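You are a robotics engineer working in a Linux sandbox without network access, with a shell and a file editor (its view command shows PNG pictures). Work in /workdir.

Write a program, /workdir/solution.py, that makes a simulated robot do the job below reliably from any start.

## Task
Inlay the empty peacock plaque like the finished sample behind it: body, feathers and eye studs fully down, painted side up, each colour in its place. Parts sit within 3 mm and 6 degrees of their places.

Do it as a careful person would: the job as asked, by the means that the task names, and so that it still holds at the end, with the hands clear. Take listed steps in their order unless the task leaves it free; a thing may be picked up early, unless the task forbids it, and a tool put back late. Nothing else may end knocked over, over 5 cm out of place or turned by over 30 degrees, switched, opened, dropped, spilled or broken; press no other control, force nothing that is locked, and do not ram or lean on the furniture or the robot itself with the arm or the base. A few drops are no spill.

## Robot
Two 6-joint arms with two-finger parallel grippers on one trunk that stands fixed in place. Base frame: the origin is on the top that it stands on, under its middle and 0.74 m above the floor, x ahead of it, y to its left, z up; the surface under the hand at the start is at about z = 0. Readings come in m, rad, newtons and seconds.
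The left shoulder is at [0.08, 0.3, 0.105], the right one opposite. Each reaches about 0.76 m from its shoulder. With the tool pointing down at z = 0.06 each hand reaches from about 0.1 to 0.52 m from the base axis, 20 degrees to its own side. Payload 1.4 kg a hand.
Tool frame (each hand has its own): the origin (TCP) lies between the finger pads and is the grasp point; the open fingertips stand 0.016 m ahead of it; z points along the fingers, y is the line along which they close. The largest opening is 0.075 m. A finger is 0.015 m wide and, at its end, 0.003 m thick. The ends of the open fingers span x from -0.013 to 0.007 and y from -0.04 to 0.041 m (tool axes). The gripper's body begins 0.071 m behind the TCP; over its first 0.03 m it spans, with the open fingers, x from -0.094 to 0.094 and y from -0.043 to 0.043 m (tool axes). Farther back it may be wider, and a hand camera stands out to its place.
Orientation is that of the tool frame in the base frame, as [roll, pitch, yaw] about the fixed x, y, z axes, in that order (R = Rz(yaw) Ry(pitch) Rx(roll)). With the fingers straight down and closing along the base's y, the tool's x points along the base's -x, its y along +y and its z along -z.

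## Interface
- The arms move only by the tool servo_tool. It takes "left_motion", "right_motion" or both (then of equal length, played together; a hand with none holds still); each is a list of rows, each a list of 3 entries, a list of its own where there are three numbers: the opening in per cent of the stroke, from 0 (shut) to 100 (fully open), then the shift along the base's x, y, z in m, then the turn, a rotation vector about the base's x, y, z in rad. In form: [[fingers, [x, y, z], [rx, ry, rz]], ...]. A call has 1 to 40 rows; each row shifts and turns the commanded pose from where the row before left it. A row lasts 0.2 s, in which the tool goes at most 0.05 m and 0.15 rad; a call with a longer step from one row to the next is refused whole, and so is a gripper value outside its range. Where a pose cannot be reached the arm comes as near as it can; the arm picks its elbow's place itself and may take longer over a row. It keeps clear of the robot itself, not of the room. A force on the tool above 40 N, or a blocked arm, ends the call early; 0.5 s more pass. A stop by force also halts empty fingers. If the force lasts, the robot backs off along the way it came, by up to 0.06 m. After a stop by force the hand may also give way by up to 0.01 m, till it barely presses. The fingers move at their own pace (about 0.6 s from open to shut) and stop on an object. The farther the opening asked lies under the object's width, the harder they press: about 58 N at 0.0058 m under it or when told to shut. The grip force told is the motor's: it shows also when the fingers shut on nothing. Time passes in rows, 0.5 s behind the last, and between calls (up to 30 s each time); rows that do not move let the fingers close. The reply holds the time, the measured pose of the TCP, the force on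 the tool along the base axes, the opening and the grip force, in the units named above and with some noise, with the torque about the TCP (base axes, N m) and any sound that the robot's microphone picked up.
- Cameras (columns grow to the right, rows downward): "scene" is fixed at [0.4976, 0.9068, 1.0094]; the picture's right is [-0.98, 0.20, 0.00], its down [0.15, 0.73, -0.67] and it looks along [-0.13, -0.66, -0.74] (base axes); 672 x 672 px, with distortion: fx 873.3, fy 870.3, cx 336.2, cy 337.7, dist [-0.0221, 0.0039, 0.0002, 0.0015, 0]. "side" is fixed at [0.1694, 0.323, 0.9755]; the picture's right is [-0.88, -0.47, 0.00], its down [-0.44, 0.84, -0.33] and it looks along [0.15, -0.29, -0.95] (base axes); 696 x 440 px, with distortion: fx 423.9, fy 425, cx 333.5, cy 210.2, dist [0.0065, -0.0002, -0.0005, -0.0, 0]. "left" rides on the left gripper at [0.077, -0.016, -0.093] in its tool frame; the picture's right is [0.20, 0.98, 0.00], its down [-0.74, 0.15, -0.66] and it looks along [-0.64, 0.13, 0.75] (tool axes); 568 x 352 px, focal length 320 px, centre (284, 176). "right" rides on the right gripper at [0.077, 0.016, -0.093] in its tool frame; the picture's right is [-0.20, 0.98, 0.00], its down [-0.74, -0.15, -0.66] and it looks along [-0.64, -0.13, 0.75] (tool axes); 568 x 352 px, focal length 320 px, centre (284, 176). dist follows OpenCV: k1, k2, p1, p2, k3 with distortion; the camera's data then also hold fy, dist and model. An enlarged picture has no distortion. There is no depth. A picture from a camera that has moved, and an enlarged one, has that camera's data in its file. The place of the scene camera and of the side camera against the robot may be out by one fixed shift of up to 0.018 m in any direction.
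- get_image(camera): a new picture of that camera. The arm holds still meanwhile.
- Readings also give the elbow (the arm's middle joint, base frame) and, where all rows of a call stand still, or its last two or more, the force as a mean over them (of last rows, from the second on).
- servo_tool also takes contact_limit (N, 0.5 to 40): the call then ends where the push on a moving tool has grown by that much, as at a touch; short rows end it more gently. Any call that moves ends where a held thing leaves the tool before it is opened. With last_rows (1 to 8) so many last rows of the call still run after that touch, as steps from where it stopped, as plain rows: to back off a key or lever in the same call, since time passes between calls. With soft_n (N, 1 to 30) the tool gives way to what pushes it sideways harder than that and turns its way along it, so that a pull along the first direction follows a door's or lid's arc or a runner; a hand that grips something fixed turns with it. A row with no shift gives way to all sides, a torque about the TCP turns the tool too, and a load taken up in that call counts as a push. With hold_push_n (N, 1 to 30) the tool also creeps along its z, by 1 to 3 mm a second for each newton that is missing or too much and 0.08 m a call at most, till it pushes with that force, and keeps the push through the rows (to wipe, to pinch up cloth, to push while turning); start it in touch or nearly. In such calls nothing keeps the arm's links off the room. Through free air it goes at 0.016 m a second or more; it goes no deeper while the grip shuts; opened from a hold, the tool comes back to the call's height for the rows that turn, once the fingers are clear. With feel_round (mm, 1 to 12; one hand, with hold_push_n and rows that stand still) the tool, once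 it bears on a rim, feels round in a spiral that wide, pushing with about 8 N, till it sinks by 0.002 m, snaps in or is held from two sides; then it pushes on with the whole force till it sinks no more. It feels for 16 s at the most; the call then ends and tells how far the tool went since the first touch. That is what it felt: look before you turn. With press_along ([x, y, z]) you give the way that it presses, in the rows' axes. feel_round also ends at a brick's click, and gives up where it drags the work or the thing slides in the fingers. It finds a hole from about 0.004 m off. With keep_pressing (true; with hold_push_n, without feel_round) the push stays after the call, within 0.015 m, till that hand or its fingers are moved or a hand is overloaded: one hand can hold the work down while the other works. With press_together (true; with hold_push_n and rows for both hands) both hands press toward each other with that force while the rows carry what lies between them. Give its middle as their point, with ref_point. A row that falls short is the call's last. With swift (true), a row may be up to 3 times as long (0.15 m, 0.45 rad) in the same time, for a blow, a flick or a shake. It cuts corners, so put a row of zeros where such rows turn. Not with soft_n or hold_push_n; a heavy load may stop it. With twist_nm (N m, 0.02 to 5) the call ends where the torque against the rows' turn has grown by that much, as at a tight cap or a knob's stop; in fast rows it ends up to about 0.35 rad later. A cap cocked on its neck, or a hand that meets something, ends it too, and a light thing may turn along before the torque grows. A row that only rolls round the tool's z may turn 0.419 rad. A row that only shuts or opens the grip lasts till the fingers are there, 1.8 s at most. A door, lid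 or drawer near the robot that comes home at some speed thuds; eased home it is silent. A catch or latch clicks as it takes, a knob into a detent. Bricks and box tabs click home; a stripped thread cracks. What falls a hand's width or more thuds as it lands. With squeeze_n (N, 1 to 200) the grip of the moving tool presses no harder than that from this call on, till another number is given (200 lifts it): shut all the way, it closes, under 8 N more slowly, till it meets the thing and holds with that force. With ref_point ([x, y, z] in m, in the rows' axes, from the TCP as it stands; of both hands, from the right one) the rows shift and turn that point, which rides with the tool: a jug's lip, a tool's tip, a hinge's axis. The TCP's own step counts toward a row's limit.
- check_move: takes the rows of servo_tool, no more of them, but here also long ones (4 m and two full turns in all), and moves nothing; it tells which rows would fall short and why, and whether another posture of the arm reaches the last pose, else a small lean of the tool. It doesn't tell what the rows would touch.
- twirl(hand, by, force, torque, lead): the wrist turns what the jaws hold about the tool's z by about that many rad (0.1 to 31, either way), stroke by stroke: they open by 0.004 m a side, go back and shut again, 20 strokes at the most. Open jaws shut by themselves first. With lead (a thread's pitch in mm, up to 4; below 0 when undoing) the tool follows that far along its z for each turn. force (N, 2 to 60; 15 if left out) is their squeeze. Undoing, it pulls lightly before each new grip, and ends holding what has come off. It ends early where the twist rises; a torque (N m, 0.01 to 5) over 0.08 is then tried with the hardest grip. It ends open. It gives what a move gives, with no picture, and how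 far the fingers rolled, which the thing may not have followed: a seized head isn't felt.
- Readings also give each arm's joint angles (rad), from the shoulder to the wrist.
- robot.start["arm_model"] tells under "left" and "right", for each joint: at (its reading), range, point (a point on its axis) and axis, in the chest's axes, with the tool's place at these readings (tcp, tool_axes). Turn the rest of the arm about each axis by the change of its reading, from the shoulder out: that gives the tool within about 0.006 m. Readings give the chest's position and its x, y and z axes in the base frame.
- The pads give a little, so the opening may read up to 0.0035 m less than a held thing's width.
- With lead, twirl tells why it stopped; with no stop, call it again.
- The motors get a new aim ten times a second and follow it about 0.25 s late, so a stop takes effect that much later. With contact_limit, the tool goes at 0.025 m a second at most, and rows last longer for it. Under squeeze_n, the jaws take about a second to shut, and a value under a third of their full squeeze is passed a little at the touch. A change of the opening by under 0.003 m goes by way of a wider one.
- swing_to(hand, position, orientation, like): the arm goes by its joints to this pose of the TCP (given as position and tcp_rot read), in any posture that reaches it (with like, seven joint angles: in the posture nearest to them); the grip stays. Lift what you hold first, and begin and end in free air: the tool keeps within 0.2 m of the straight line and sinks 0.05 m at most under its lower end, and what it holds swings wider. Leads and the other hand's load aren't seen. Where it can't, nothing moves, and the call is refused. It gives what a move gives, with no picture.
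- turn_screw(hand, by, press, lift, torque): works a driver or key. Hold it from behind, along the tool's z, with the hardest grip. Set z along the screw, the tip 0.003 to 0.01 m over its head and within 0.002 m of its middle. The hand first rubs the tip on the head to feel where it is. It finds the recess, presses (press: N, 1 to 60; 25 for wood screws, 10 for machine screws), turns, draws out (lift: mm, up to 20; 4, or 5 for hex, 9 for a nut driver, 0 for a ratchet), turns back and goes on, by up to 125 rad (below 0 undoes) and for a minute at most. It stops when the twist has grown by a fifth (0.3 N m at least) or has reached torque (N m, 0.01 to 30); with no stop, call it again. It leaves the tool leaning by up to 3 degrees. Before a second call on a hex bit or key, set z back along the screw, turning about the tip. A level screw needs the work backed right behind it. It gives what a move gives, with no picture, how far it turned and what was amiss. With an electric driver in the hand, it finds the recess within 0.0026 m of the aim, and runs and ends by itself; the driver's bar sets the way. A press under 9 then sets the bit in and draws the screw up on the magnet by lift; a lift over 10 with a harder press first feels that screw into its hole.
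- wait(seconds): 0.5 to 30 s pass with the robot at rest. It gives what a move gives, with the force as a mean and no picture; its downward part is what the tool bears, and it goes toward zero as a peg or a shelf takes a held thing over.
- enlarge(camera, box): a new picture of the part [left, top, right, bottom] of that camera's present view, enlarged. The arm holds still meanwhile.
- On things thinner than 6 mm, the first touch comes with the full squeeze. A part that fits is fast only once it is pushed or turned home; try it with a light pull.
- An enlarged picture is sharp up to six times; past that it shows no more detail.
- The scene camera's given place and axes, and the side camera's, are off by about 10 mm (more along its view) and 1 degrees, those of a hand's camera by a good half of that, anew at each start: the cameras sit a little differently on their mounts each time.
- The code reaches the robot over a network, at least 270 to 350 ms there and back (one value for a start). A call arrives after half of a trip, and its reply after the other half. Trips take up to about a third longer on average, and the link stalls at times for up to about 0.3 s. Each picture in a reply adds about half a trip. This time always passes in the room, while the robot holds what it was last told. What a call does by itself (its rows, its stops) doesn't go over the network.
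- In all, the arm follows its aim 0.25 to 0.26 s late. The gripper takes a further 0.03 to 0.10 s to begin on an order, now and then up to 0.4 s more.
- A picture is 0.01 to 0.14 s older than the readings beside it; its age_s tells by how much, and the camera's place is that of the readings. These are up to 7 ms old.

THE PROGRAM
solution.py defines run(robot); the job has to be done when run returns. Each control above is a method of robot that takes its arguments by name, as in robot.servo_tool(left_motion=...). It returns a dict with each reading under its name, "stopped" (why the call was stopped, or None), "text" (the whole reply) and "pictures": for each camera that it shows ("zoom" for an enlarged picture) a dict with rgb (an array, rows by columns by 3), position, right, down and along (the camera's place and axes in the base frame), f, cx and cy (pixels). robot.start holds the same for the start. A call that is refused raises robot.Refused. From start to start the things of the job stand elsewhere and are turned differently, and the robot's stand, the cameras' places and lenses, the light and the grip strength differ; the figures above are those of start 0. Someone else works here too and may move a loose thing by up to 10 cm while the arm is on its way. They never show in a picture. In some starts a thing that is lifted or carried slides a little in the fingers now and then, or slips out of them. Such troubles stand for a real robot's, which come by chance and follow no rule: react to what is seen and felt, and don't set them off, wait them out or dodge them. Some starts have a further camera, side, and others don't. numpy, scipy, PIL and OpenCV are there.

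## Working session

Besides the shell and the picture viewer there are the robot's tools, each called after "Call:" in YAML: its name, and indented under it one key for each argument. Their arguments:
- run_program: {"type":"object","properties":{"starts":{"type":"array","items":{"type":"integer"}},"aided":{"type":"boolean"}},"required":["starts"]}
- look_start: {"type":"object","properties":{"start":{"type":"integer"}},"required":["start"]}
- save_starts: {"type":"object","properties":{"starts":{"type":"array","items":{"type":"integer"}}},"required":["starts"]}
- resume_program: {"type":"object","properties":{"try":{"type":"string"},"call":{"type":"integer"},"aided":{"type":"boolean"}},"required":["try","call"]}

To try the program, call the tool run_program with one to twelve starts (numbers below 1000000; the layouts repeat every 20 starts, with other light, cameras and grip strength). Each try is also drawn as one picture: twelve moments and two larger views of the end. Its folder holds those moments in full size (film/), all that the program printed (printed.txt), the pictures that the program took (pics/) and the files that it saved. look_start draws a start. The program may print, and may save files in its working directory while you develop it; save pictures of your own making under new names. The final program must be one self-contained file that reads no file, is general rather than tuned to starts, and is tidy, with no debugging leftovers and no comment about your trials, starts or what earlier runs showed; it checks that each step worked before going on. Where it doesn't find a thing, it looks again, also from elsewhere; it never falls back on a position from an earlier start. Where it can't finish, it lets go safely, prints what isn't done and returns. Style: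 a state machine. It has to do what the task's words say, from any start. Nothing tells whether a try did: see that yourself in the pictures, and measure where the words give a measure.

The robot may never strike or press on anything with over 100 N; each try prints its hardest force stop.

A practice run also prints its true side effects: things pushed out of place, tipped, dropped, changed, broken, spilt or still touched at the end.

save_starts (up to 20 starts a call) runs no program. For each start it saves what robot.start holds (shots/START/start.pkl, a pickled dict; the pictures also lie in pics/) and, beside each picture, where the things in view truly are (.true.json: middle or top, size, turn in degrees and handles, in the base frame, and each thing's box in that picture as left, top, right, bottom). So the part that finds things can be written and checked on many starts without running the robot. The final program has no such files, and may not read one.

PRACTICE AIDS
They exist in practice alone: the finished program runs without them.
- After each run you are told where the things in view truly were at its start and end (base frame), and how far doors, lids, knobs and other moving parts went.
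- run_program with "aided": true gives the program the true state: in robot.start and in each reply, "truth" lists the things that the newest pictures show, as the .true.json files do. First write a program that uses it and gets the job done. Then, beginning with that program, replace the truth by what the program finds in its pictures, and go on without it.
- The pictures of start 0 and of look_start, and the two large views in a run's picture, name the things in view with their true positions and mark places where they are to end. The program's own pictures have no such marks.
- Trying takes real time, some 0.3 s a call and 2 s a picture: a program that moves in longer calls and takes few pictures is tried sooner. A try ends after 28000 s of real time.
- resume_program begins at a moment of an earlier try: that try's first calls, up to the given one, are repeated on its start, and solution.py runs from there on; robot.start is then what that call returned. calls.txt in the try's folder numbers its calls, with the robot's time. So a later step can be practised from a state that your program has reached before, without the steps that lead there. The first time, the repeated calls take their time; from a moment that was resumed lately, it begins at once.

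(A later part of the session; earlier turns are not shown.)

```bash
cd /workdir && cat src/f_arm.py src/g_planning.py
```

```text
# --------------------------------------------------------------------------------- motion

SQUEEZE = 30.0     # newtons
SHAKE = np.outer([1, -0.8, 0.6, -0.4, 0.2, 0, 0], [3 * MM, 3 * MM, 4 * MM, 0.015, 0.015, 0.02])
PARKED = np.array([0.6, -0.45, -0.05, -0.25, 0.0, 0.0])


class Setback(Exception):
    """A step did not work out."""


class Arm(Kinematics):
    """One arm with its gripper and camera. Every move starts from the latest readings.

    The joints are springs with friction. A dying shake at the end of a move frees them, so that
    the tool comes to rest close to its command; a command beyond an obstacle presses gently.
    """

    def __init__(self, robot, name, side):
        super().__init__(side)
        self.robot, self.name = robot, name
        self.white, self.calibrated = np.ones(3), False
        self.parked = PARKED * [side, 1, 1, 1, 1, 1]
        self.opening = STROKE
        self.refused = []
        self.partner = None
        self.note(robot.start)

    def note(self, reply):
        self.told = shift(*reply[f"{self.name}_position"])
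        self.told[:3, :3] = Rotation.from_euler("xyz", reply[f"{self.name}_tcp_rot"]).as_matrix()
        self.gap = reply[f"{self.name}_finger_gap"]

    @property
    def posture(self):
        return self.joints(self.told) + self.offsets

    @property
    def pose(self):
        return self.tool(self.posture)

    def balls(self):
        links = self.links(self.posture)
        return np.vstack([link_balls(links), placed(links[-1], hand_balls(self, self.gap))[::2]])

    def rows(self, path, reach, twist):
        """Rows that lead from the present pose along a path of postures, no longer than given."""
        poses = np.concatenate([self.told[None], self.tool(path - self.offsets)])
        steps = vector_of(inv(poses[:-1]) @ poses[1:])
        lengths = np.maximum(norm(steps[:, :3], axis=1) / reach, norm(steps[:, 3:], axis=1) / twist)
        marks = np.concatenate([[0], np.cumsum(lengths + 1e-9)])
        stops = np.interp(np.linspace(0, marks[-1], math.ceil(marks[-1]) + 1), marks, np.arange(len(marks)))
        index = np.minimum(np.int32(stops), len(steps) - 1)
        stops = poses[index] @ pose_of(steps[index] * (stops - index)[:, None])
        turns = Rotation.from_matrix(stops[1:, :3, :3] @ np.swapaxes(stops[:-1, :3, :3], 1, 2)).as_rotvec()
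        return [[100 * self.opening / STROKE, move.tolist(), spin.tolist()]
                for move, spin in zip(np.diff(stops[:, :3, 3], axis=0), turns)]

    def detour(self, offsets):
        """Rows through the given shifts and turns from the commanded pose, in base axes."""
        steps = np.diff(offsets, axis=0, prepend=np.zeros((1, 6)))
        return [[100 * self.opening / STROKE, step[:3].tolist(), step[3:].tolist()] for step in steps]

    def still(self, count):
        return self.detour(np.zeros((count, 6)))

    def lift(self, height, pace=3 * MM):
        """Rows that raise the command, or lower it."""
        return self.detour(np.linspace(0, [0, 0, height, 0, 0, 0], 1 + math.ceil(abs(height) / pace))[1:])

    def servo(self, rows, **options):
        for first in range(0, len(rows), 40):
            try:
                reply = self.robot.servo_tool(**{f"{self.name}_motion": rows[first:first + 40]}, **options)
            except self.robot.Refused as refusal:
                raise Setback(f"the {self.name} arm refused a move: {refusal}") from refusal
            self.note(reply)
            reason = reply["stopped"] or next((key for key in reply if "out of reach" in key), None)
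            if reason:
                raise Setback(f"the {self.name} arm was stopped: {reason}")

    def follow(self, path, pace=0.04, then=None):
        """Follow a path of postures at the given length of row, and then play further rows."""
        if not np.isfinite(path).all():
            raise Setback("a pose is out of reach")
        self.servo(self.rows(path, pace, min(0.135, 4 * pace)) + (then or self.still(1)))

    def line_to(self, pose):
        return self.joints(between(self.pose, pose, np.linspace(0, 1, 9)[1:]))

    def move_to(self, pose, tolerance=6 * MM, pace=0.02):
        """Go straight to a pose through free air, and make up for what the soft joints fall short."""
        for _ in range(3):
            self.follow(self.line_to(pose), pace, self.detour(SHAKE) if tolerance < 3 * MM else None)
            error = vector_of(inv(pose) @ self.pose)
            aside, over = np.split(self.pose[:3, 3] - pose[:3, 3], [2])
            if max(norm(aside), 0.6 * abs(over[0]), 0.06 * norm(error[3:])) < tolerance:
                break

    def can_follow(self, path):
        """Ask the robot whether the path keeps clear of its own body."""
        for reach in (0.08, 0.2, 0.5):
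            rows = self.rows(path, reach, 3 * reach)
            if len(rows) <= 40:
                break
        return "fall short" not in self.robot.check_move(**{f"{self.name}_motion": rows})["text"]

    def set_opening(self, opening):
        self.opening = min(opening, STROKE)
        self.servo(self.still(3), squeeze_n=SQUEEZE)

    def look(self, points=None):
        """Take a picture; given points, enlarge the part of it around them."""
        if points is None:
            picture = self.robot.get_image(camera=self.name)["pictures"][self.name]
        else:
            local = apply(inv(self.pose @ self.mount), points)
            pixels = local[:, :2] / np.maximum(local[:, 2:], 0.02) * FOCAL + PICTURE / 2
            half = PICTURE / 2 * np.clip((np.ptp(pixels, axis=0) / PICTURE).max(), 0.25, 0.95)
            middle = np.clip((pixels.min(0) + pixels.max(0)) / 2, half, PICTURE - half)
            box = [round(value) for value in (*(middle - half), *(middle + half))]
            picture = self.robot.enlarge(camera=self.name, box=box)["pictures"]["zoom"]
        view = View(self, picture, self.gap)
        view.robot = np.vstack([self.partner.balls(), link_balls(self.links(self.posture))[:6]])
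        return view


# ------------------------------------------------------------------------------- planning

TRAVEL_MARGIN = 14 * MM
LOOK_HEIGHT = 0.055        # of the hand over its grip, when it looks at a part
CLEAR_HEIGHT = 0.02        # of the hand over its grip, at which the fingertips clear the part
SLANTS = {BODY: np.array([0, 35, -35]) * DEG, FEATHER: np.array([0, 17, -17]) * DEG, STUD: [0.0]}
GRIP_WIDTH = {BODY: 46 * MM, FEATHER: 42 * MM, STUD: 20 * MM}
TIP_HEIGHT = {BODY: 10 * MM, FEATHER: 10 * MM, STUD: 21.5 * MM}     # of the fingertips over a part's base
PICK_SPARE, RELEASE_SPARE = 7 * MM, 3 * MM                          # between an open finger and the part
TILTS = np.array([-50, -42, -35, -28, -22, -16, -8, 0, 10, 20]) * DEG
SPINS = turn("z", np.arange(0, 360, 15) * DEG)


def joint_path(*postures):
    """Postures at short, even steps along straight lines in joint space."""
    legs = [np.linspace(a, b, 2 + int(np.abs(b - a).max() / 0.04))[1:] for a, b in zip(postures, postures[1:])]
    return np.concatenate([postures[:1]] + legs)


def is_clear(room, arm, path, margin, **options):
    """Whether a path keeps the margin; near its ends it need only be as clear as they are."""
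    if (arm.slack(path) < min(0.01, arm.slack(path[0]))).any():
        return False
    gaps = room.clearance(arm, path, max(arm.gap, arm.opening), **options)
    tcp = arm.tool(path)[:, :3, 3]
    needed = [gaps[end] - 2 * MM + 0.25 * norm(tcp - tcp[end], axis=1) for end in (0, -1)]
    return bool((gaps >= np.minimum(margin, np.minimum(*needed))).all())


def route(room, arm, start, goal, **options):
    """A clear path between two postures, by way of raised ones if need be."""
    margin = TRAVEL_MARGIN if arm.calibrated else 2 * TRAVEL_MARGIN
    random = np.random.default_rng(0)
    paths = [joint_path(start, goal)]
    for lift in np.arange(1, 60) * 0.012:
        raised = np.array([0, -0.6, -0.6, 0, 0, 0]) * lift
        stray = random.normal(0, 0.4 * lift, (2, 6))
        vias = np.array([start, goal]) + raised + stray, (start + goal)[None] / 2 + raised + stray[:1]
        paths += [joint_path(start, *np.clip(via, JOINT_LOW + 0.12, JOINT_HIGH - 0.12), goal) for via in vias]
    for path in paths:
        if is_clear(room, arm, path, margin, **options):
            return path
    raise Setback(f"the {arm.name} arm finds no clear way")


def carry_route(room, arm, part, in_hand, goal):
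    """Legs of a clear path that takes a held part to the pose, as low and level as can be."""
    options = dict(but=[part], load=apply(in_hand, part.shape.corners[::2]))
    start = arm.pose @ in_hand
    for height in (0.046, 0.054, 0.066, 0.08, 0.1, 0.12):
        ends = [shift(0, 0, max(0, height - pose[2, 3])) @ pose @ inv(in_hand) for pose in (start, goal)]
        postures = arm.joints(np.array(ends))
        if (arm.slack(postures) < 0.01).any():
            continue
        free = joint_path(*postures)
        level = arm.tool(free) @ in_hand
        level = upright(level, np.linspace(level[0], level[-1], len(level))[:, 2, :3]) @ level
        level[:, :2, 3] = (arm.tool(free) @ in_hand)[:, :2, 3]
        level[:, 2, 3] = np.linspace(*(end @ in_hand for end in ends), len(level))[:, 2, 3]
        for path in (arm.joints(level @ inv(in_hand)), free):
            if (arm.slack(path) > 0.01).all() and room.clearance(arm, path, arm.gap, **options).min() > 11 * MM:
                return path
    if (arm.slack(postures) < 0.01).any():
        postures = arm.joints(shift(0, 0, 0.03) @ np.array([start, goal]) @ inv(in_hand))
    return route(room, arm, *postures, **options)


def upright(pose, up=(0.0, 0.0, 1.0)):
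    """The least rotation after which the pose's own direction `up` points upward."""
    now = unit((pose[..., :3, :3] @ np.asarray(up)[..., None])[..., 0])
    axis = np.cross(now, [0, 0, 1.0])
    vector = unit(axis) * np.arctan2(norm(axis, axis=-1), now[..., 2])[..., None]
    return pose_of(np.concatenate([0 * vector, vector], -1))


class Viewpoints:
    """A stock of postures from which an arm's camera can look at the table."""

    def __init__(self, arm):
        low, high = [-1.5, -0.9, -0.85, -1.3, -0.8, -1.9], [1.5, 0.9, 0.7, -0.15, 0.8, 1.9]
        postures = np.random.default_rng(1).uniform(low, high, (25000, 6))
        tools = arm.tool(postures)
        keep = (np.abs(tools[:, 2, 3] - 0.22) < 0.13) & (tools[:, 2, 2] < -0.45) & (tools[:, 0, 3] > 0.08)
        self.arm, self.postures = arm, postures[keep]
        self.cameras = tools[keep] @ arm.told_mount
        self.free = np.zeros(PICTURE[::-1], np.float32)
        self.free[14:-14, 14:-14] = 1
        for rings in finger_rings(STROKE):
            local = apply(inv(arm.told_mount), rings[1:].reshape(-1, 3))
            hull = cv2.convexHull(np.int32(local[:, :2] / local[:, 2:] * FOCAL + PICTURE / 2))
            cv2.fillConvexPoly(self.free, hull, 0)
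            cv2.polylines(self.free, [hull], True, 0, 30)

    def coverage(self, points, farthest=0.45, normal=(0, 0, 1.0)):
        """For each posture, which of the points it shows from near enough and not too flat."""
        local = apply(inv(self.cameras), points)
        pixels = local[..., :2] / np.maximum(local[..., 2:], 0.01) * FOCAL + PICTURE / 2
        distance = norm(local, axis=-1)
        height = (self.cameras[:, :3, 3] @ normal)[:, None] - points @ normal
        return (sample(self.free, pixels) > 0.5) & (distance < farthest) & (height > 0.55 * distance)

    def visit(self, room, merits, tried):
        """Go to the best clear posture unlike those tried; returns whether there was one."""
        arm = self.arm
        merits = merits / max(merits.max(), 1e-9) * (1 - 0.04 * np.abs(self.postures - arm.posture).max(1))
        for posture in tried:
            merits = merits * ramp(np.abs(self.postures - posture).max(1), 0.15, 0.5)
        best = np.argsort(-merits)[:400]
        best = best[merits[best] > 0.01]
        margin = 1.4 * TRAVEL_MARGIN if arm.calibrated else 2.2 * TRAVEL_MARGIN
        clear = best[room.clearance(arm, self.postures[best], STROKE) > margin] if len(best) else best
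        for posture in self.postures[clear[:6]]:
            tried.append(posture)
            try:
                travel(room, arm, posture)
                return True
            except Setback:
                continue
        return False


def travel(room, arm, goal):
    """Move an empty hand to a posture."""
    path = route(room, arm, arm.posture, goal)
    if tight(arm, path) and not arm.can_follow(path):
        raise Setback(f"the {arm.name} arm would meet itself")
    arm.follow(path[1:], 0.045)


def tight(arm, path):
    """Whether the hand comes so near its own arm that the robot should be asked first."""
    links = arm.links(path)
    return bool(((self_gap(arm, links, placed(links[-1], hand_balls(arm, arm.opening))) < 0.025)
                 | (path[:, 2] > 0.62)).any())


def fingertips_at(hands, x, height):
    """Hand orientations made into poses with the fingers' lowest few millimetres over x, at that height."""
    zs = np.linspace(FINGER[-1, 0], FINGER[-2, 0], 12)
    edges = np.array([[np.interp(z, FINGER[:, 0], FINGER[:, side]), 0, z] for z in zs for side in (1, 2)])
    heights = apply(hands, edges)[..., 2]
    low = heights < heights.min(1, keepdims=True) + 7 * MM
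    middles = apply(hands, ((edges * low[..., None]).sum(1) / low.sum(1)[:, None])[:, None])[:, 0]
    return shift(x - middles[:, 0], -middles[:, 1], height - heights.min(1)) @ hands


def grips(shape):
    """Tool poses in a part's frame, their tilts about the closing line, and their slants in plan."""
    slants, flips, tilts = grid(SLANTS[shape], [0.0] if shape is STUD else [0.0, math.pi], TILTS)
    hands = turn("z", slants + flips) @ turn("y", math.pi + tilts)
    return fingertips_at(hands, -2 * MM * (shape is FEATHER), TIP_HEIGHT[shape]), tilts, slants


def within_reach(arm, pose):
    """The pose, moved toward or away from the arm's foot as far as it takes to be reached."""
    outward = unit(pose[:2, 3] - arm.foot[:2])
    moves = np.array(sorted(np.arange(-0.1, 0.1, 0.005), key=abs))
    poses = shift(*np.outer(outward, moves)) @ pose
    return poses[(arm.slack(arm.joints(poses)) > 0.05).argmax()]


def tool_costs(room, arm, tools, opening, but):
    """What it costs to bring the hand down to each of the poses; infinite where it cannot be done."""
    postures = arm.joints(shift(0, 0, 4 * MM) @ tools)
    slack = np.minimum(arm.slack(postures), arm.slack(arm.joints(shift(0, 0, CLEAR_HEIGHT) @ tools)))
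    usable = slack > 0.05
    for refused in arm.refused:
        usable &= np.abs(np.nan_to_num(postures) - refused).max(-1) > 0.12
    costs = np.full(usable.shape, np.inf)
    if usable.any():
        postures = postures[usable]
        gaps = room.clearance(arm, postures, opening, but, with_partner=False)
        body_gaps = room.gap(placed(arm.tool(postures), hand_balls(arm, 0)[-15:]), but).min(-1)
        costs[usable] = np.where(gaps > 3.5 * MM, 0, np.inf) + (
            2 * ramp(gaps, 6 * MM, 3.5 * MM) + 2 * ramp(body_gaps, 18 * MM, 4 * MM)
            + ramp(slack[usable], 0.2, 0.05) + ramp(postures[:, 2], 0.55, 0.9) + 2 * ramp(postures[:, 2], -0.6, -1.05)
            + 0.05 * np.abs(postures[:, 5]))
    return costs


def grip_costs(room, arm, part, poses, spare):
    """The cost of each grip on a part at each of the poses, with so much room beside each finger.

    A stud can be gripped from any side: the best side counts, and is returned too.
    """
    sides = SPINS if part.shape is STUD else SPINS[:1]
    tools = (poses[:, None] @ sides)[:, :, None] @ grips(part.shape)[0]
    costs = tool_costs(room, arm, tools, GRIP_WIDTH[part.shape] + 2 * spare, [part])
    return costs.min(1), sides[costs.argmin(1)]


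def staging_poses(room, part):
    """Free places on the table where a part can be put down to be gripped anew."""
    x, y = grid(np.arange(0.12, 0.5, 0.015), np.arange(-0.4, 0.41, 0.015))
    spots = np.c_[x, y, np.full(len(x), 5 * MM), np.full(len(x), part.shape.radius - 0.015)]
    roomy = room.gap(spots, [part])
    feet = np.array([norm(spots[:, :2] - arm.foot[:2], axis=1) for arm in room.arms])
    rank = np.abs(feet.min(0) - 0.32) + 0.5 * feet.max(0) - 3 * roomy
    chosen = []
    for index in np.argsort(rank):
        if roomy[index] > 0.02 and len(chosen) < 12 and all(norm(spots[index, :2] - c) > 0.055 for c in chosen):
            chosen.append(spots[index, :2])
    headings = SPINS[:1] if part.shape is STUD else SPINS[::2]
    poses = [shift(*spot) @ spin @ shift(*-part.shape.centre[:2]) for spot in chosen for spin in headings]
    return np.array(poses).reshape(-1, 4, 4)


@dataclass
class Transfer:
    """One carry: the arm, its grip in the part's frame, and the pose in which it leaves the part."""

    arm: Arm
    grip: np.ndarray
    goal: np.ndarray
    kind: str      # "seat", "stage" or "drag"
    cost: float


def plan_transfer(room, part, seat):
    """The first carry of the cheapest way to bring a part to the seat's pose, or None."""
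    hands, tilts, slants = grips(part.shape)
    awkward = (tilts / (30 * DEG)) ** 2 + 1.0 * (slants != 0)
    picks = [grip_costs(room, arm, part, part.pose[None], PICK_SPARE) for arm in room.arms]
    places = [grip_costs(room, arm, part, seat[None], RELEASE_SPARE) for arm in room.arms]
    pick = np.array([costs[0] for costs, _ in picks]) + awkward
    place = np.array([costs[0] for costs, _ in places]) + 3 * awkward + 50 * ramp(-tilts, 26 * DEG, 60 * DEG)
    onward, stop = place, np.full(place.shape, -1)
    stages = staging_poses(room, part) if (pick + place).min() > 4 else []
    if len(stages):
        stops = [grip_costs(room, arm, part, stages, PICK_SPARE) for arm in room.arms]
        there = np.array([costs for costs, _ in stops])
        for _ in range(2):
            through = there + 3 + (there + awkward + onward[:, None]).min((0, 2))[:, None]
            onward, stop = np.minimum(place, through.min(1)), np.where(place <= through.min(1), -1, through.argmin(1))
    total = pick + onward
    side, grip = np.unravel_index(total.argmin(), total.shape)
    if not np.isfinite(total[side, grip]):
        return None
    index = stop[side, grip]
    stance = picks[side][1][0, grip]
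    goal = seat @ places[side][1][0, grip] if index < 0 else stages[index] @ stops[side][1][index, grip]
    return Transfer(room.arms[side], stance @ hands[grip], goal @ inv(stance), "seat" if index < 0 else "stage",
                    total[side, grip])


def plan_set_down(room, arm, part, in_hand):
    """A carry that leaves a held part on a free place of the table, or None."""
    spins = SPINS[::2] if part.shape is STUD else SPINS[:1]
    stages = (staging_poses(room, part)[:, None] @ spins).reshape(-1, 4, 4)
    if part.shape is STUD:
        stages = np.concatenate([stages, stages @ RESTS[STUD][1] @ spins[len(spins) // 2], stages @ RESTS[STUD][1]])
    costs = tool_costs(room, arm, stages @ inv(in_hand), GRIP_WIDTH[part.shape] + 2 * RELEASE_SPARE, [part])
    costs += 3 * norm(stages[:, :2, 3] - arm.pose[:2, 3], axis=1) + 3 * lean(stages)
    if not np.isfinite(costs).any():
        return None
    return Transfer(arm, inv(in_hand), stages[costs.argmin()], "stage", costs.min())


def plan_drag(room, part):
    """A way to pull a feather that cannot be gripped to a better place by its hole, or None."""
    spins, tilts = grid(np.arange(0, 360, 15) * DEG, np.array([-35, -25, -15, -5, 5]) * DEG)
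    hooks = fingertips_at(turn("z", spins) @ turn("y", math.pi + tilts), 0, FEATHER.height - 7 * MM)
    options = []
    for pull in 0.06 * SPINS[:, :3, 0]:
        sweep = shift(*np.outer(pull, [0.5, 1])) @ part.pose
        corners = placed(sweep, np.c_[FEATHER.corners, np.zeros(len(FEATHER.corners))])
        roomy = room.gap(corners + [0, 0, 4 * MM, 0], [part]).min()
        away = [norm(sweep[-1, :2, 3] - arm.foot[:2]) for arm in room.arms]
        for arm in room.arms if roomy > 0 else []:
            costs = tool_costs(room, arm, np.array([part.pose, *sweep])[:, None] @ hooks, 0, [part]).max(0)
            costs += (tilts / (30 * DEG)) ** 2 + 100 * abs(min(away) - 0.3) + 4 * ramp(roomy, 0.02, 0)
            options.append(Transfer(arm, hooks[costs.argmin()], sweep[-1], "drag", costs.min()))
    return min((option for option in options if np.isfinite(option.cost)), key=lambda o: o.cost, default=None)
```

```bash
cd /workdir && cat src/c_vision.py src/d_finding.py
```

```text
# --------------------------------------------------------------------------------- vision

# Hue range in degrees, saturation range and least brightness of each paint, after white balance.
PAINTS = {
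    "green": (112, 158, 0.33, 1.1, 0.04), "teal": (160, 193, 0.48, 1.1, 0.04),
    "blue": (214, 242, 0.50, 1.1, 0.04), "purple": (250, 318, 0.28, 1.1, 0.04),
    "pink": (322, 357, 0.36, 0.78, 0.08), "orange": (12, 31, 0.68, 1.1, 0.08),
    "yellow": (35, 58, 0.62, 1.1, 0.08), "cream": (29, 62, 0.14, 0.46, 0.33),
    "table": (178, 222, 0.06, 0.46, 0.08), "dark": (-60, 420, -0.1, 1.1, -0.1),
}
FEATHER_PAINTS = ("green", "teal", "purple")
STUD_PAINTS = ("pink", "orange", "yellow")
SHAPE_OF = {"blue": BODY, **dict.fromkeys(FEATHER_PAINTS, FEATHER), **dict.fromkeys(STUD_PAINTS, STUD)}
CREAM = np.array([1.0, 0.9, 0.73])
GAMMA = 2.2
PICTURE, FOCAL = np.array([568, 352]), 320.0     # of a hand camera, in pixels


def sample(image, pixels, beyond=0.0):
    """Interpolated values of an image at pixel positions."""
    count = pixels.size // 2
    table = np.zeros((count // 256 + 1, 256, 2), np.float32)
    table.reshape(-1, 2)[:count] = pixels.reshape(-1, 2)
    values = cv2.remap(image, table, None, cv2.INTER_LINEAR, borderValue=(beyond,) * 3)
    return values.reshape((-1,) + image.shape[2:])[:count].reshape(pixels.shape[:-1] + image.shape[2:])


class View:
    """A hand camera's picture, placed by the arm's present calibration."""

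    def __init__(self, arm, picture, gap):
        self.arm, self.gap = arm, gap
        self.rgb = np.asarray(picture["rgb"])
        self.size = np.array(self.rgb.shape[1::-1])
        self.focal = picture["f"]
        self.middle = np.array([picture["cx"], picture["cy"]]) - 0.5
        told = shift(*picture["position"])
        told[:3, :3] = np.c_[picture["right"], picture["down"], picture["along"]]
        self.reading = arm.joints(pose_of(vector_of(told)) @ inv(arm.told_mount))
        self.scale = self.focal / FOCAL
        self.robot = np.zeros((0, 4))
        self.refresh()

    def refresh(self):
        """Take up a changed calibration."""
        self.tool = self.arm.tool(self.reading + self.arm.offsets)
        self.place(self.tool @ self.arm.mount)
        self.paints = {}
        for name in ("hsv", "light", "blocked"):
            self.__dict__.pop(name, None)

    def place(self, pose):
        self.pose, self.from_base, self.eye = pose, inv(pose), pose[:3, 3]

    def project(self, points):
        local = apply(self.from_base, points)
        pixels = local[..., :2] / np.maximum(local[..., 2:], 5 * MM) * self.focal + self.middle
        return np.clip(pixels, -8000, 8000)

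    def relative(self, fit):
        return replace(fit, pose=self.from_base @ fit.pose)

    def point_at(self, pixel, z):
        """Where the ray through a pixel meets the level z, or None."""
        ray = self.pose[:3, :3] @ [*(pixel - self.middle) / self.focal, 1]
        return self.eye + ray * (z - self.eye[2]) / ray[2] if ray[2] < -0.15 else None

    @cached_property
    def light(self):
        return cv2.GaussianBlur(np.float32(self.rgb / 255) ** GAMMA, (0, 0), 0.8)

    @cached_property
    def hsv(self):
        balanced = self.rgb * np.float32(self.arm.white / 255)
        return cv2.cvtColor(cv2.GaussianBlur(balanced, (0, 0), 0.8), cv2.COLOR_RGB2HSV)

    def paint(self, name):
        """How surely each pixel shows the paint, from 0 to 1."""
        if name not in self.paints:
            hue, saturation, value = np.moveaxis(self.hsv, -1, 0)
            first, last, pale, deep, dim = PAINTS[name]
            off = np.abs((hue - (first + last) / 2 + 180) % 360 - 180) - (last - first) / 2
            sure = (ramp(off, 3, -3) * ramp(saturation, pale - 0.05, pale + 0.05)
                    * ramp(saturation, deep + 0.05, deep - 0.05) * ramp(value, dim - 0.02, dim + 0.02))
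            self.paints[name] = np.float32(sure * ramp(value, 0.42, 0.32) if name == "dark" else sure)
        return self.paints[name]

    @cached_property
    def blocked(self):
        """1 where the fingers or the arms may be in the way."""
        mask = np.zeros(self.rgb.shape[:2], np.float32)
        for rings in finger_rings(self.gap):
            pixels = np.int32(self.project(apply(self.tool, rings)))
            for pair in zip(pixels, pixels[1:]):
                cv2.fillConvexPoly(mask, cv2.convexHull(np.vstack(pair)), 1)
        for ball in self.robot:
            depth = apply(self.from_base, ball[:3])[2]
            if depth > ball[3]:
                radius = 1.2 * self.focal * ball[3] / depth
                cv2.circle(mask, tuple(map(int, self.project(ball[:3]))), int(radius), 1, -1)
        width = 2 * int(self.scale * (3 if self.arm.calibrated else 24)) + 1
        return cv2.dilate(mask, cv2.getStructuringElement(cv2.MORPH_ELLIPSE, (width, width)))

    def sees(self, points):
        return sample(self.blocked, self.project(points), 1.0) < 0.5

    def silhouette(self, shape, pose, border):
        """A prism's silhouette as a small mask, and the pixel at which the mask begins."""
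        pixels = np.clip(self.project(apply(pose, shape.corners)), -self.size, 2 * self.size)
        corner = np.floor(pixels.min(0)) - border
        mask = np.zeros(np.int32(pixels.max(0) - corner + border + 1)[::-1], np.uint8)
        fine = lambda points: np.int32((self.project(apply(pose, points)) - corner) * 16)
        for z in (0, shape.height):
            cv2.fillPoly(mask, [fine(at_height(loop, z)) for loop in shape.loops], 1, shift=4)
        for face in fine(shape.faces):
            cv2.fillConvexPoly(mask, face, 1, shift=4)
        return mask, corner


def hidden(view, points, others, margin):
    """Which points the other shapes, given with their poses, screen from the camera."""
    screened = np.zeros(len(points), bool)
    for shape, pose in others:
        screened |= shape.hides(apply(inv(pose), points), apply(inv(pose), view.eye), margin)
    return screened


def unhidden(view, points, others, margin):
    return points[~hidden(view, points, others, margin)]


@dataclass
class Fit:
    """A fitted pose, its covariance in its own axes, and how well the edges bear it out."""

    pose: np.ndarray
    covariance: np.ndarray
    support: float
    count: int

    @property
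    def good(self):
        return self.support > 0.55 and self.count >= 25


def find_edges(view, shape, paint, pose, others, reach):
    """Search across the shape's visible edges, reach pixels either way, for their places in the view.

    A wide search goes by the paint's border, a narrow one by the sharpest change of colour.
    Returns the model points, the pixels found, the normals and which searches succeeded.
    """
    points, tangents, outward, outline = shape.edges(apply(inv(pose), view.eye))
    world = apply(pose, points)
    keep = view.sees(world) & (outline | (reach <= 4))
    keep[keep] = ~hidden(view, world[keep], others, 1.2 * MM)
    points, world, outline = points[keep], world[keep], outline[keep]
    if not len(points):
        return points, np.zeros((0, 2)), np.zeros((0, 2)), np.zeros(0, bool)
    pixels = view.project(world)
    along = unit(view.project(apply(pose, points + 0.1 * MM * tangents[keep])) - pixels)
    normals = np.c_[along[:, 1], -along[:, 0]]
    normals *= np.where(((view.project(apply(pose, points + 0.1 * MM * outward[keep])) - pixels)
                         * normals).sum(1) < 0, -1, 1)[:, None]
    step, band = (reach / 12, 4) if reach > 4 else (0.5, 5)
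    offsets = np.arange(-round(reach / step) - band, round(reach / step) + band + 1) * step
    lines = pixels[:, None] + offsets[:, None] * normals[:, None]
    total = np.cumsum(sample(view.paint(paint), lines), 1)
    inner = (total[:, band:-band] - total[:, :-2 * band]) / band
    if reach > 4:
        strength, least = inner - (total[:, 2 * band:] - total[:, band:-band]) / band, 0.35
    else:
        light = sum(sample(view.light, lines + k * along[:, None]) for k in (-1.5, 0, 1.5)) / 3
        change = light[:, band + 1:-band + 1] - light[:, band - 1:-band - 1]
        change /= GAMMA * (light.mean(1, keepdims=True) + 0.002) ** (1 - 1 / GAMMA)
        strength, least = norm(change, axis=-1), 0.012
    offsets = offsets[band:-band]
    favour = np.exp(-0.5 * (offsets / reach) ** 2) * (1 if reach > 4 else 0.3 + inner)
    best = np.clip((strength * favour).argmax(1), 1, len(offsets) - 2)
    rows = np.arange(len(best))
    before, peak, after = (strength[rows, best + k] for k in (-1, 0, 1))
    nudge = np.clip(0.5 * (before - after) / np.minimum(before - 2 * peak + after, -1e-6), -1, 1)
    found = pixels + (offsets[best] + step * (nudge + 0.5 * (reach > 4)))[:, None] * normals
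    valid = (peak > least) & (sample(view.blocked, found, 1.0) < 0.5)
    if reach <= 4:
        valid &= np.maximum(inner[rows, best], inner[rows, np.maximum(best - 3, 0)]) > 0.2
    return points, found, normals, valid


def fit_pose(views, shape, paint, pose, spread, others=(), reach=20):
    """Fit a shape's pose to its edges in the views.

    spread is the uncertainty of the given pose along and about its own axes, others are the
    shapes and poses that may hide it, and reach is how many plain pixels it may be off.
    """
    start, prior = pose, np.diag(np.asarray(spread, float) ** -2)
    widest = reach * max(view.scale for view in views)
    reaches = [r for r in widest * 0.72 ** np.arange(12) if r > 4.5] + [4, 4, 3, 2.5]
    for reach in reaches:
        edges = [find_edges(view, shape, paint, pose, others, reach) for view in views]
        for _ in range(3):
            information, misses = prior.copy(), []
            pull = prior @ vector_of(inv(start) @ pose)
            for view, (points, found, normals, valid) in zip(views, edges):
                points, found, normals = points[valid], found[valid], normals[valid]
                to_camera = view.from_base @ pose
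                local = apply(to_camera, points)
                depth = np.maximum(local[:, 2:], 5 * MM)
                miss = ((local[:, :2] / depth * view.focal + view.middle - found) * normals).sum(1)
                slope = np.c_[normals, -(normals * local[:, :2] / depth).sum(1)] * view.focal / depth
                slope = slope @ to_camera[:3, :3]
                jacobian = np.c_[slope, np.cross(points, slope)]
                width = 0.25 * reach
                weight = 1 / (1 + (miss / width) ** 2) / (2 * width) ** 2
                information += jacobian.T @ (jacobian * weight[:, None])
                pull += jacobian.T @ (weight * miss)
                misses.append(miss)
            pose = pose @ pose_of(-np.linalg.solve(information, pull))
    count = int((np.abs(np.concatenate(misses)) < 1.3).sum())
    return Fit(pose, inv(information), count / max(1, sum(len(e[0]) for e in edges)), count)


# -------------------------------------------------------------------------------- finding

@dataclass(eq=False)
class Part:
    """A body, feather or stud: where it was last seen, and the seat that it fills, if any."""

    paint: str
    pose: np.ndarray
    quality: float = 0     # of the sighting
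    askew: bool = False    # it may not lie flat on the table
    seat: object = None
    setbacks: int = 0

    @property
    def shape(self):
        return SHAPE_OF[self.paint]

    @property
    def middle(self):
        return apply(self.pose, self.shape.centre)


def plan_view(view, values, frame, half, cell):
    """A picture's values laid out on a square of the frame's xy plane, with 0 where it is unseen."""
    ticks = np.arange(-round(half / cell), round(half / cell) + 1) * cell
    x, y = np.meshgrid(ticks, ticks)
    pixels = view.project(apply(frame, np.stack([x, y, 0 * x], -1)))
    return sample(values * (1 - view.blocked), pixels)


def match_outline(plan, loops, cell, rim, headings):
    """The pose in a plan at which the filled loops best cover its positive cells, and the score."""
    half = round((max(norm(loop[:, :2], axis=1).max() for loop in loops) + rim) / cell)
    plan = cv2.copyMakeBorder(plan, half, half, half, half, cv2.BORDER_CONSTANT, value=0)
    brush = cv2.getStructuringElement(cv2.MORPH_ELLIPSE, (2 * round(rim / cell) + 1,) * 2)
    best = -np.inf, None
    for angle in headings:
        filled = np.zeros((2 * half + 1,) * 2, np.float32)
        turned = [loop[:, :2] @ turn("z", angle)[:2, :2].T / cell + half for loop in loops]
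        cv2.fillPoly(filled, [np.int32(np.round(loop * 16)) for loop in turned], 1, shift=4)
        template = 2 * filled - cv2.dilate(filled, brush)
        scores = cv2.matchTemplate(plan, template, cv2.TM_CCORR) / np.abs(template).sum()
        _, score, _, place = cv2.minMaxLoc(scores)
        if score > best[0]:
            best = score, shift(*(np.array(place) - len(scores) // 2) * cell) @ turn("z", angle)
    return best


def find_plaque(view, guess, within):
    """Fit the plaque, which may lie that far from the guess, to a picture of a roughly known camera."""
    plan = plan_view(view, 2 * view.paint("cream") - 1, guess, 0.17 + within, 3 * MM)
    _, pose = match_outline(plan, PLAQUE_LOOPS, 3 * MM, 15 * MM, np.arange(-15, 16, 3) * DEG)
    return fit_pose([view], PLAQUE, "cream", guess @ pose, [0.02] * 3 + [4 * DEG] * 3, reach=20)


def is_plaque(fit):
    return fit.good and fit.count > 180 and lean(fit.pose) < 12 * DEG and abs(fit.pose[2, 3] - PLAQUE_TOP) < 0.045


def fit_fingers(views):
    """The tool's pose in the camera's frame, from pictures taken at one opening.

    The dark fingers stand still while the background changes, so they stand out in the
    brightest value of each pixel.
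    """
    view = copy.copy(views[0])
    view.rgb = np.max([other.rgb for other in views], 0)
    view.refresh()
    view.blocked = np.zeros(view.rgb.shape[:2], np.float32)
    view.blocked[-60:] = 1
    fingers = Solid([rings[1:] for rings in finger_rings(view.gap)], 1.2 * MM)
    fit = fit_pose([view], fingers, "dark", view.tool, [4 * MM] * 3 + [1 * DEG] * 3, reach=10)
    return view.relative(fit)


def whitening(covariance, shift_noise, turn_noise):
    """Matrix that scales a pose error to units of its uncertainty."""
    floor = np.diag([shift_noise ** 2] * 3 + [turn_noise ** 2] * 3)
    return inv(np.linalg.cholesky(covariance + floor))


def calibrate(arms, sightings, fingers, plaque):
    """Solve for the arms' joint offsets and camera mounts, and for the level plaque's pose.

    sightings holds (view, fit of the plaque in the camera's frame), and fingers maps an arm to
    the fit of its tool in the camera's frame. Returns the plaque and each sighting's error.
    """
    spread = np.array([2, 0.7, 1, 3, 3, 2]) * DEG, np.array([6 * MM] * 3 + [0.6 * DEG] * 3)
    spread = np.tile(np.concatenate(spread), len(arms))
    scales = [whitening(fit.covariance, 0.6 * MM, 0.15 * DEG) for _, fit in sightings]

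    def adopt(values):
        for arm, own in zip(arms, values[3:].reshape(-1, 12)):
            arm.offsets, arm.mount = own[:6], arm.told_mount @ pose_of(own[6:])
        return plaque @ shift(*values[:2]) @ turn("z", values[2])

    def errors(values):
        place = adopt(values)
        seen = [scale @ vector_of(inv(view.arm.tool(view.reading + view.arm.offsets) @ view.arm.mount @ fit.pose) @ place)
                for (view, fit), scale in zip(sightings, scales)]
        held = [whitening(fit.covariance, 0.4 * MM, 0.3 * DEG) @ vector_of(inv(arm.mount @ fit.pose))
                for arm, fit in fingers.items()]
        return np.concatenate(seen + held + [values[3:] / spread])

    result = least_squares(errors, np.zeros(3 + len(spread)), loss="soft_l1", f_scale=2, x_scale=0.01)
    misses = errors(result.x)[:6 * len(sightings)].reshape(-1, 6)
    return adopt(result.x), norm(misses, axis=1)


def inlay_of(plaque):
    """Shapes and poses of all parts of a finished plaque."""
    seats = plaque @ FEATHER_SEATS
    return [(BODY, plaque @ BODY_SEAT)] + [(shape, seat) for shape in (FEATHER, STUD) for seat in seats]


def find_sample(view, plaque):
    """Fit the finished plaque that leans on its stand behind the empty one."""
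    guesses = []
    for behind, swivel in zip(*grid(np.arange(0.2, 0.36, 0.025), np.array([-12, 0, 12]) * DEG)):
        frame = plaque @ shift(behind, 0.04) @ turn("z", swivel) @ SAMPLE_STANCE
        plan = plan_view(view, 2 * view.paint("cream") - 1, frame, 0.3, 4 * MM)
        score, pose = match_outline(plan, PLAQUE_LOOPS, 4 * MM, 12 * MM, [0.0])
        guesses.append((score, frame @ pose))
    guesses.sort(key=lambda guess: -guess[0])
    fits = [fit_pose([view], PLAQUE, "cream", pose, [0.02] * 3 + [8 * DEG] * 3, inlay_of(pose), 14)
            for _, pose in guesses[:3]]
    return max(fits, key=lambda fit: fit.count)


def paint_share(view, paint, points):
    """How much of the points that the view sees shows the paint, and how many those are."""
    seen = view.sees(points)
    return float(sample(view.paint(paint), view.project(points))[seen].sum() / max(1, seen.sum())), int(seen.sum())


def read_sample(view, pose):
    """Votes for the paint of the feather and of the stud in each of the sample's seats."""
    inlay = inlay_of(pose)
    votes = np.zeros((2, len(FEATHER_SEATS), 3))
    for kind, (shape, paints) in enumerate([(FEATHER, FEATHER_PAINTS), (STUD, STUD_PAINTS)]):
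        for index, seat in enumerate(pose @ FEATHER_SEATS):
            points = unhidden(view, apply(seat, TOP_SPOTS[shape]), [(s, p) for s, p in inlay if s is STUD], 0)
            for choice, paint in enumerate(paints):
                share, count = paint_share(view, paint, points)
                votes[kind, index, choice] = share * count / len(TOP_SPOTS[shape])
    return votes


def guess_poses(view, shape, paint, pixel, rests):
    """The resting poses whose silhouettes best match the paint around a pixel, best first."""
    evidence = (2 * view.paint(paint) - 1) * (1 - view.blocked)
    brush = np.ones((2 * int(2 * view.scale) + 3,) * 2, np.uint8)
    guesses = []
    for rest in rests:
        middle = apply(rest, shape.centre)
        place = view.point_at(pixel, middle[2])
        if place is None:
            continue
        mask, corner = view.silhouette(shape, shift(*(place - middle)) @ rest, len(brush))
        template = np.float32(2.0 * mask - cv2.dilate(mask, brush))
        slack = max(4, min(mask.shape) // 3)
        x, y = np.meshgrid(*(np.arange(-slack, size + slack) for size in mask.shape[::-1]))
        scores = cv2.matchTemplate(sample(evidence, np.stack([x, y], -1) + corner), template, cv2.TM_CCORR)
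        _, score, _, best = cv2.minMaxLoc(scores)
        place = view.point_at(pixel + np.array(best) - slack, middle[2])
        if place is not None:
            guesses.append((score / np.abs(template).sum(), shift(*(place - middle)) @ rest))
    return sorted(guesses, key=lambda guess: -guess[0])


def resting_spread(shape, pose, slide, spin, askew=False):
    """Uncertainty, in its own axes, of a part that lies on the table, or askew on other things."""
    upright = np.abs(pose[2, :3]) > 0.7
    turns = np.where(upright | askew, spin, 0.6 * DEG)
    if shape is STUD:
        turns[2] = 0.01 * DEG
    return np.concatenate([np.where(upright & (not askew), 1.5 * MM, slide), turns])


def blobs(mask):
    """Areas and middles of the patches in a mask."""
    closed = cv2.morphologyEx(np.uint8(mask), cv2.MORPH_CLOSE, np.ones((3, 3)))
    _, _, stats, centres = cv2.connectedComponentsWithStats(closed)
    return [(area, pixel) for area, pixel in zip(stats[1:, cv2.CC_STAT_AREA], centres[1:]) if area >= 60]


def fit_blob(view, paint, area, pixel, others, level, askew):
    """Rated candidates for a part that shows as this patch of paint and rests about at that level."""
    shape = SHAPE_OF[paint]
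    place = view.point_at(pixel, level + shape.height / 2)
    if place is None or not in_good_sight(view, place):
        return []
    size = area * (apply(view.from_base, place)[2] / view.focal) ** 2 / (2 * shape.radius * shape.height)
    around = [(other, pose) for other, pose in others
              if askew or other is not shape or norm(apply(pose, shape.centre) - place) > 0.6 * shape.radius + 0.01]
    if not 0.2 < size < 4 or hidden(view, place[None], around, 0)[0]:
        return []
    guesses = guess_poses(view, shape, paint, pixel, shift(0, 0, level) @ RESTS[shape])
    poses = [pose for rank, (score, pose) in enumerate(guesses)
             if rank < 3 and score > max(0.25, guesses[0][0] - 0.1) or shape is STUD and lean(pose) < 0.1]
    rated = []
    for pose in poses:
        spread = resting_spread(shape, pose, 6 * MM, 12 * DEG, askew)
        fit = fit_pose([view], shape, paint, pose, spread, around, 12 if askew else 6)
        share = agreement(view, shape, paint, fit.pose, around) if fit.good else 0
        if share > 0.55:
            pose, eye = with_eye_on_top(view, paint, fit.pose)
            rating = share * fit.support + 0.8 * (eye is True) + 0.2 * (lean(pose) < 0.1)
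            rated.append((rating, Part(paint, pose, rating * fit.count, askew)))
    return rated


def detect_parts(view, paint, others):
    """The parts of one paint that lie in view on the table."""
    rated = [fit_blob(view, paint, area, pixel, others, 0.0, False)
             for area, pixel in blobs(view.paint(paint) * (1 - view.blocked) > 0.5)]
    return [max(tries, key=lambda pair: pair[0])[1] for tries in rated if tries]


def detect_strays(view, paint, others, known, jig):
    """Parts of one paint that lie on or against the jig, other than those at the known poses."""
    shape = SHAPE_OF[paint]
    mask = np.uint8(view.paint(paint) * (1 - view.blocked) > 0.5)
    for pose in known:
        cv2.fillConvexPoly(mask, cv2.convexHull(np.int32(view.project(apply(pose, 1.1 * shape.corners)))), 0)
    parts = []
    for area, pixel in blobs(mask):
        place = view.point_at(pixel, PLAQUE_TOP)
        if place is not None and JIG.outside(apply(inv(jig), place)) < 0.04:
            tries = [pair for level in (0.008, JIG.height, PLAQUE_TOP, PLAQUE_TOP + 0.012)
                     for pair in fit_blob(view, paint, area, pixel, others, level, True)]
            parts += [max(tries, key=lambda pair: pair[0])[1]] if tries else []
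    return parts


def with_eye_on_top(view, paint, pose):
    """A stud's pose, turned end for end if its dot says so, and whether the visible end has the dot.

    The latter is None where the view cannot tell, and for other parts.
    """
    if SHAPE_OF[paint] is not STUD:
        return pose, None
    facing = unit(view.eye - apply(pose, STUD.centre)) @ pose[:3, 2]
    near, far = (pose, pose @ END_FOR_END) if facing > 0 else (pose @ END_FOR_END, pose)
    dot, ring = apply(near, at_height(circle(1.5 * MM, 6), STUD.height + 0.5 * MM)), apply(near, TOP_SPOTS[STUD])
    share, count = paint_share(view, paint, ring)
    if abs(facing) < 0.3 or count < 6 or share < 0.4 or not view.sees(dot).all():
        return pose, None
    colours = [np.float32(sample(view.rgb, view.project(points[view.sees(points)]))).mean(0) for points in (dot, ring)]
    bluer = np.subtract(*[(blue - red) / (blue + red + 1) for red, _, blue in colours])
    return (near, True) if bluer > 0.3 else (far, False) if bluer < 0.1 else (pose, None)


def is_seated(shape, error):
    """Whether a part whose pose differs so much from its seat's lies fully down in it."""
    base = at_height(shape.loops[0], 0)
    misses = apply(error, base) - base
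    return norm(misses[:, :2], axis=1).max() < 3 * MM and misses[:, 2].max() < 2.8 * MM


def is_gone(view, part, others):
    """Whether the view shows the part's place well, and none of its paint there."""
    points = part.middle + np.array(grid(*[[-0.012, 0, 0.012]] * 2, [0, part.shape.height / 2])).T
    share, count = paint_share(view, part.paint, unhidden(view, points, others, 2 * MM))
    return in_good_sight(view, part.middle) and count == len(points) and share < 0.06


def agreement(view, shape, paint, pose, others=()):
    """Share of the silhouette that shows the paint, less the share of its surroundings that does."""
    width = 2 * int(2 * view.scale) + 3
    mask, corner = view.silhouette(shape, pose, width)
    shares = []
    for zone in (cv2.erode(mask, np.ones((3, 3))), cv2.dilate(mask, np.ones((width, width))) - cv2.dilate(mask, np.ones((3, 3)))):
        pixels = np.argwhere(zone)[::3, ::-1] + corner
        rays = unit(np.c_[(pixels - view.middle) / view.focal, np.ones(len(pixels))])
        points = apply(view.pose, rays * norm(apply(pose, shape.centre) - view.eye))
        shares.append(paint_share(view, paint, unhidden(view, points, others, 1 * MM))[0])
    return shares[0] - shares[1]


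def in_good_sight(view, place):
    distance = norm(view.eye - place)
    return 0 < place[0] < 0.72 and abs(place[1]) < 0.62 and distance < min(0.5, (view.eye[2] - place[2]) / 0.3)
```

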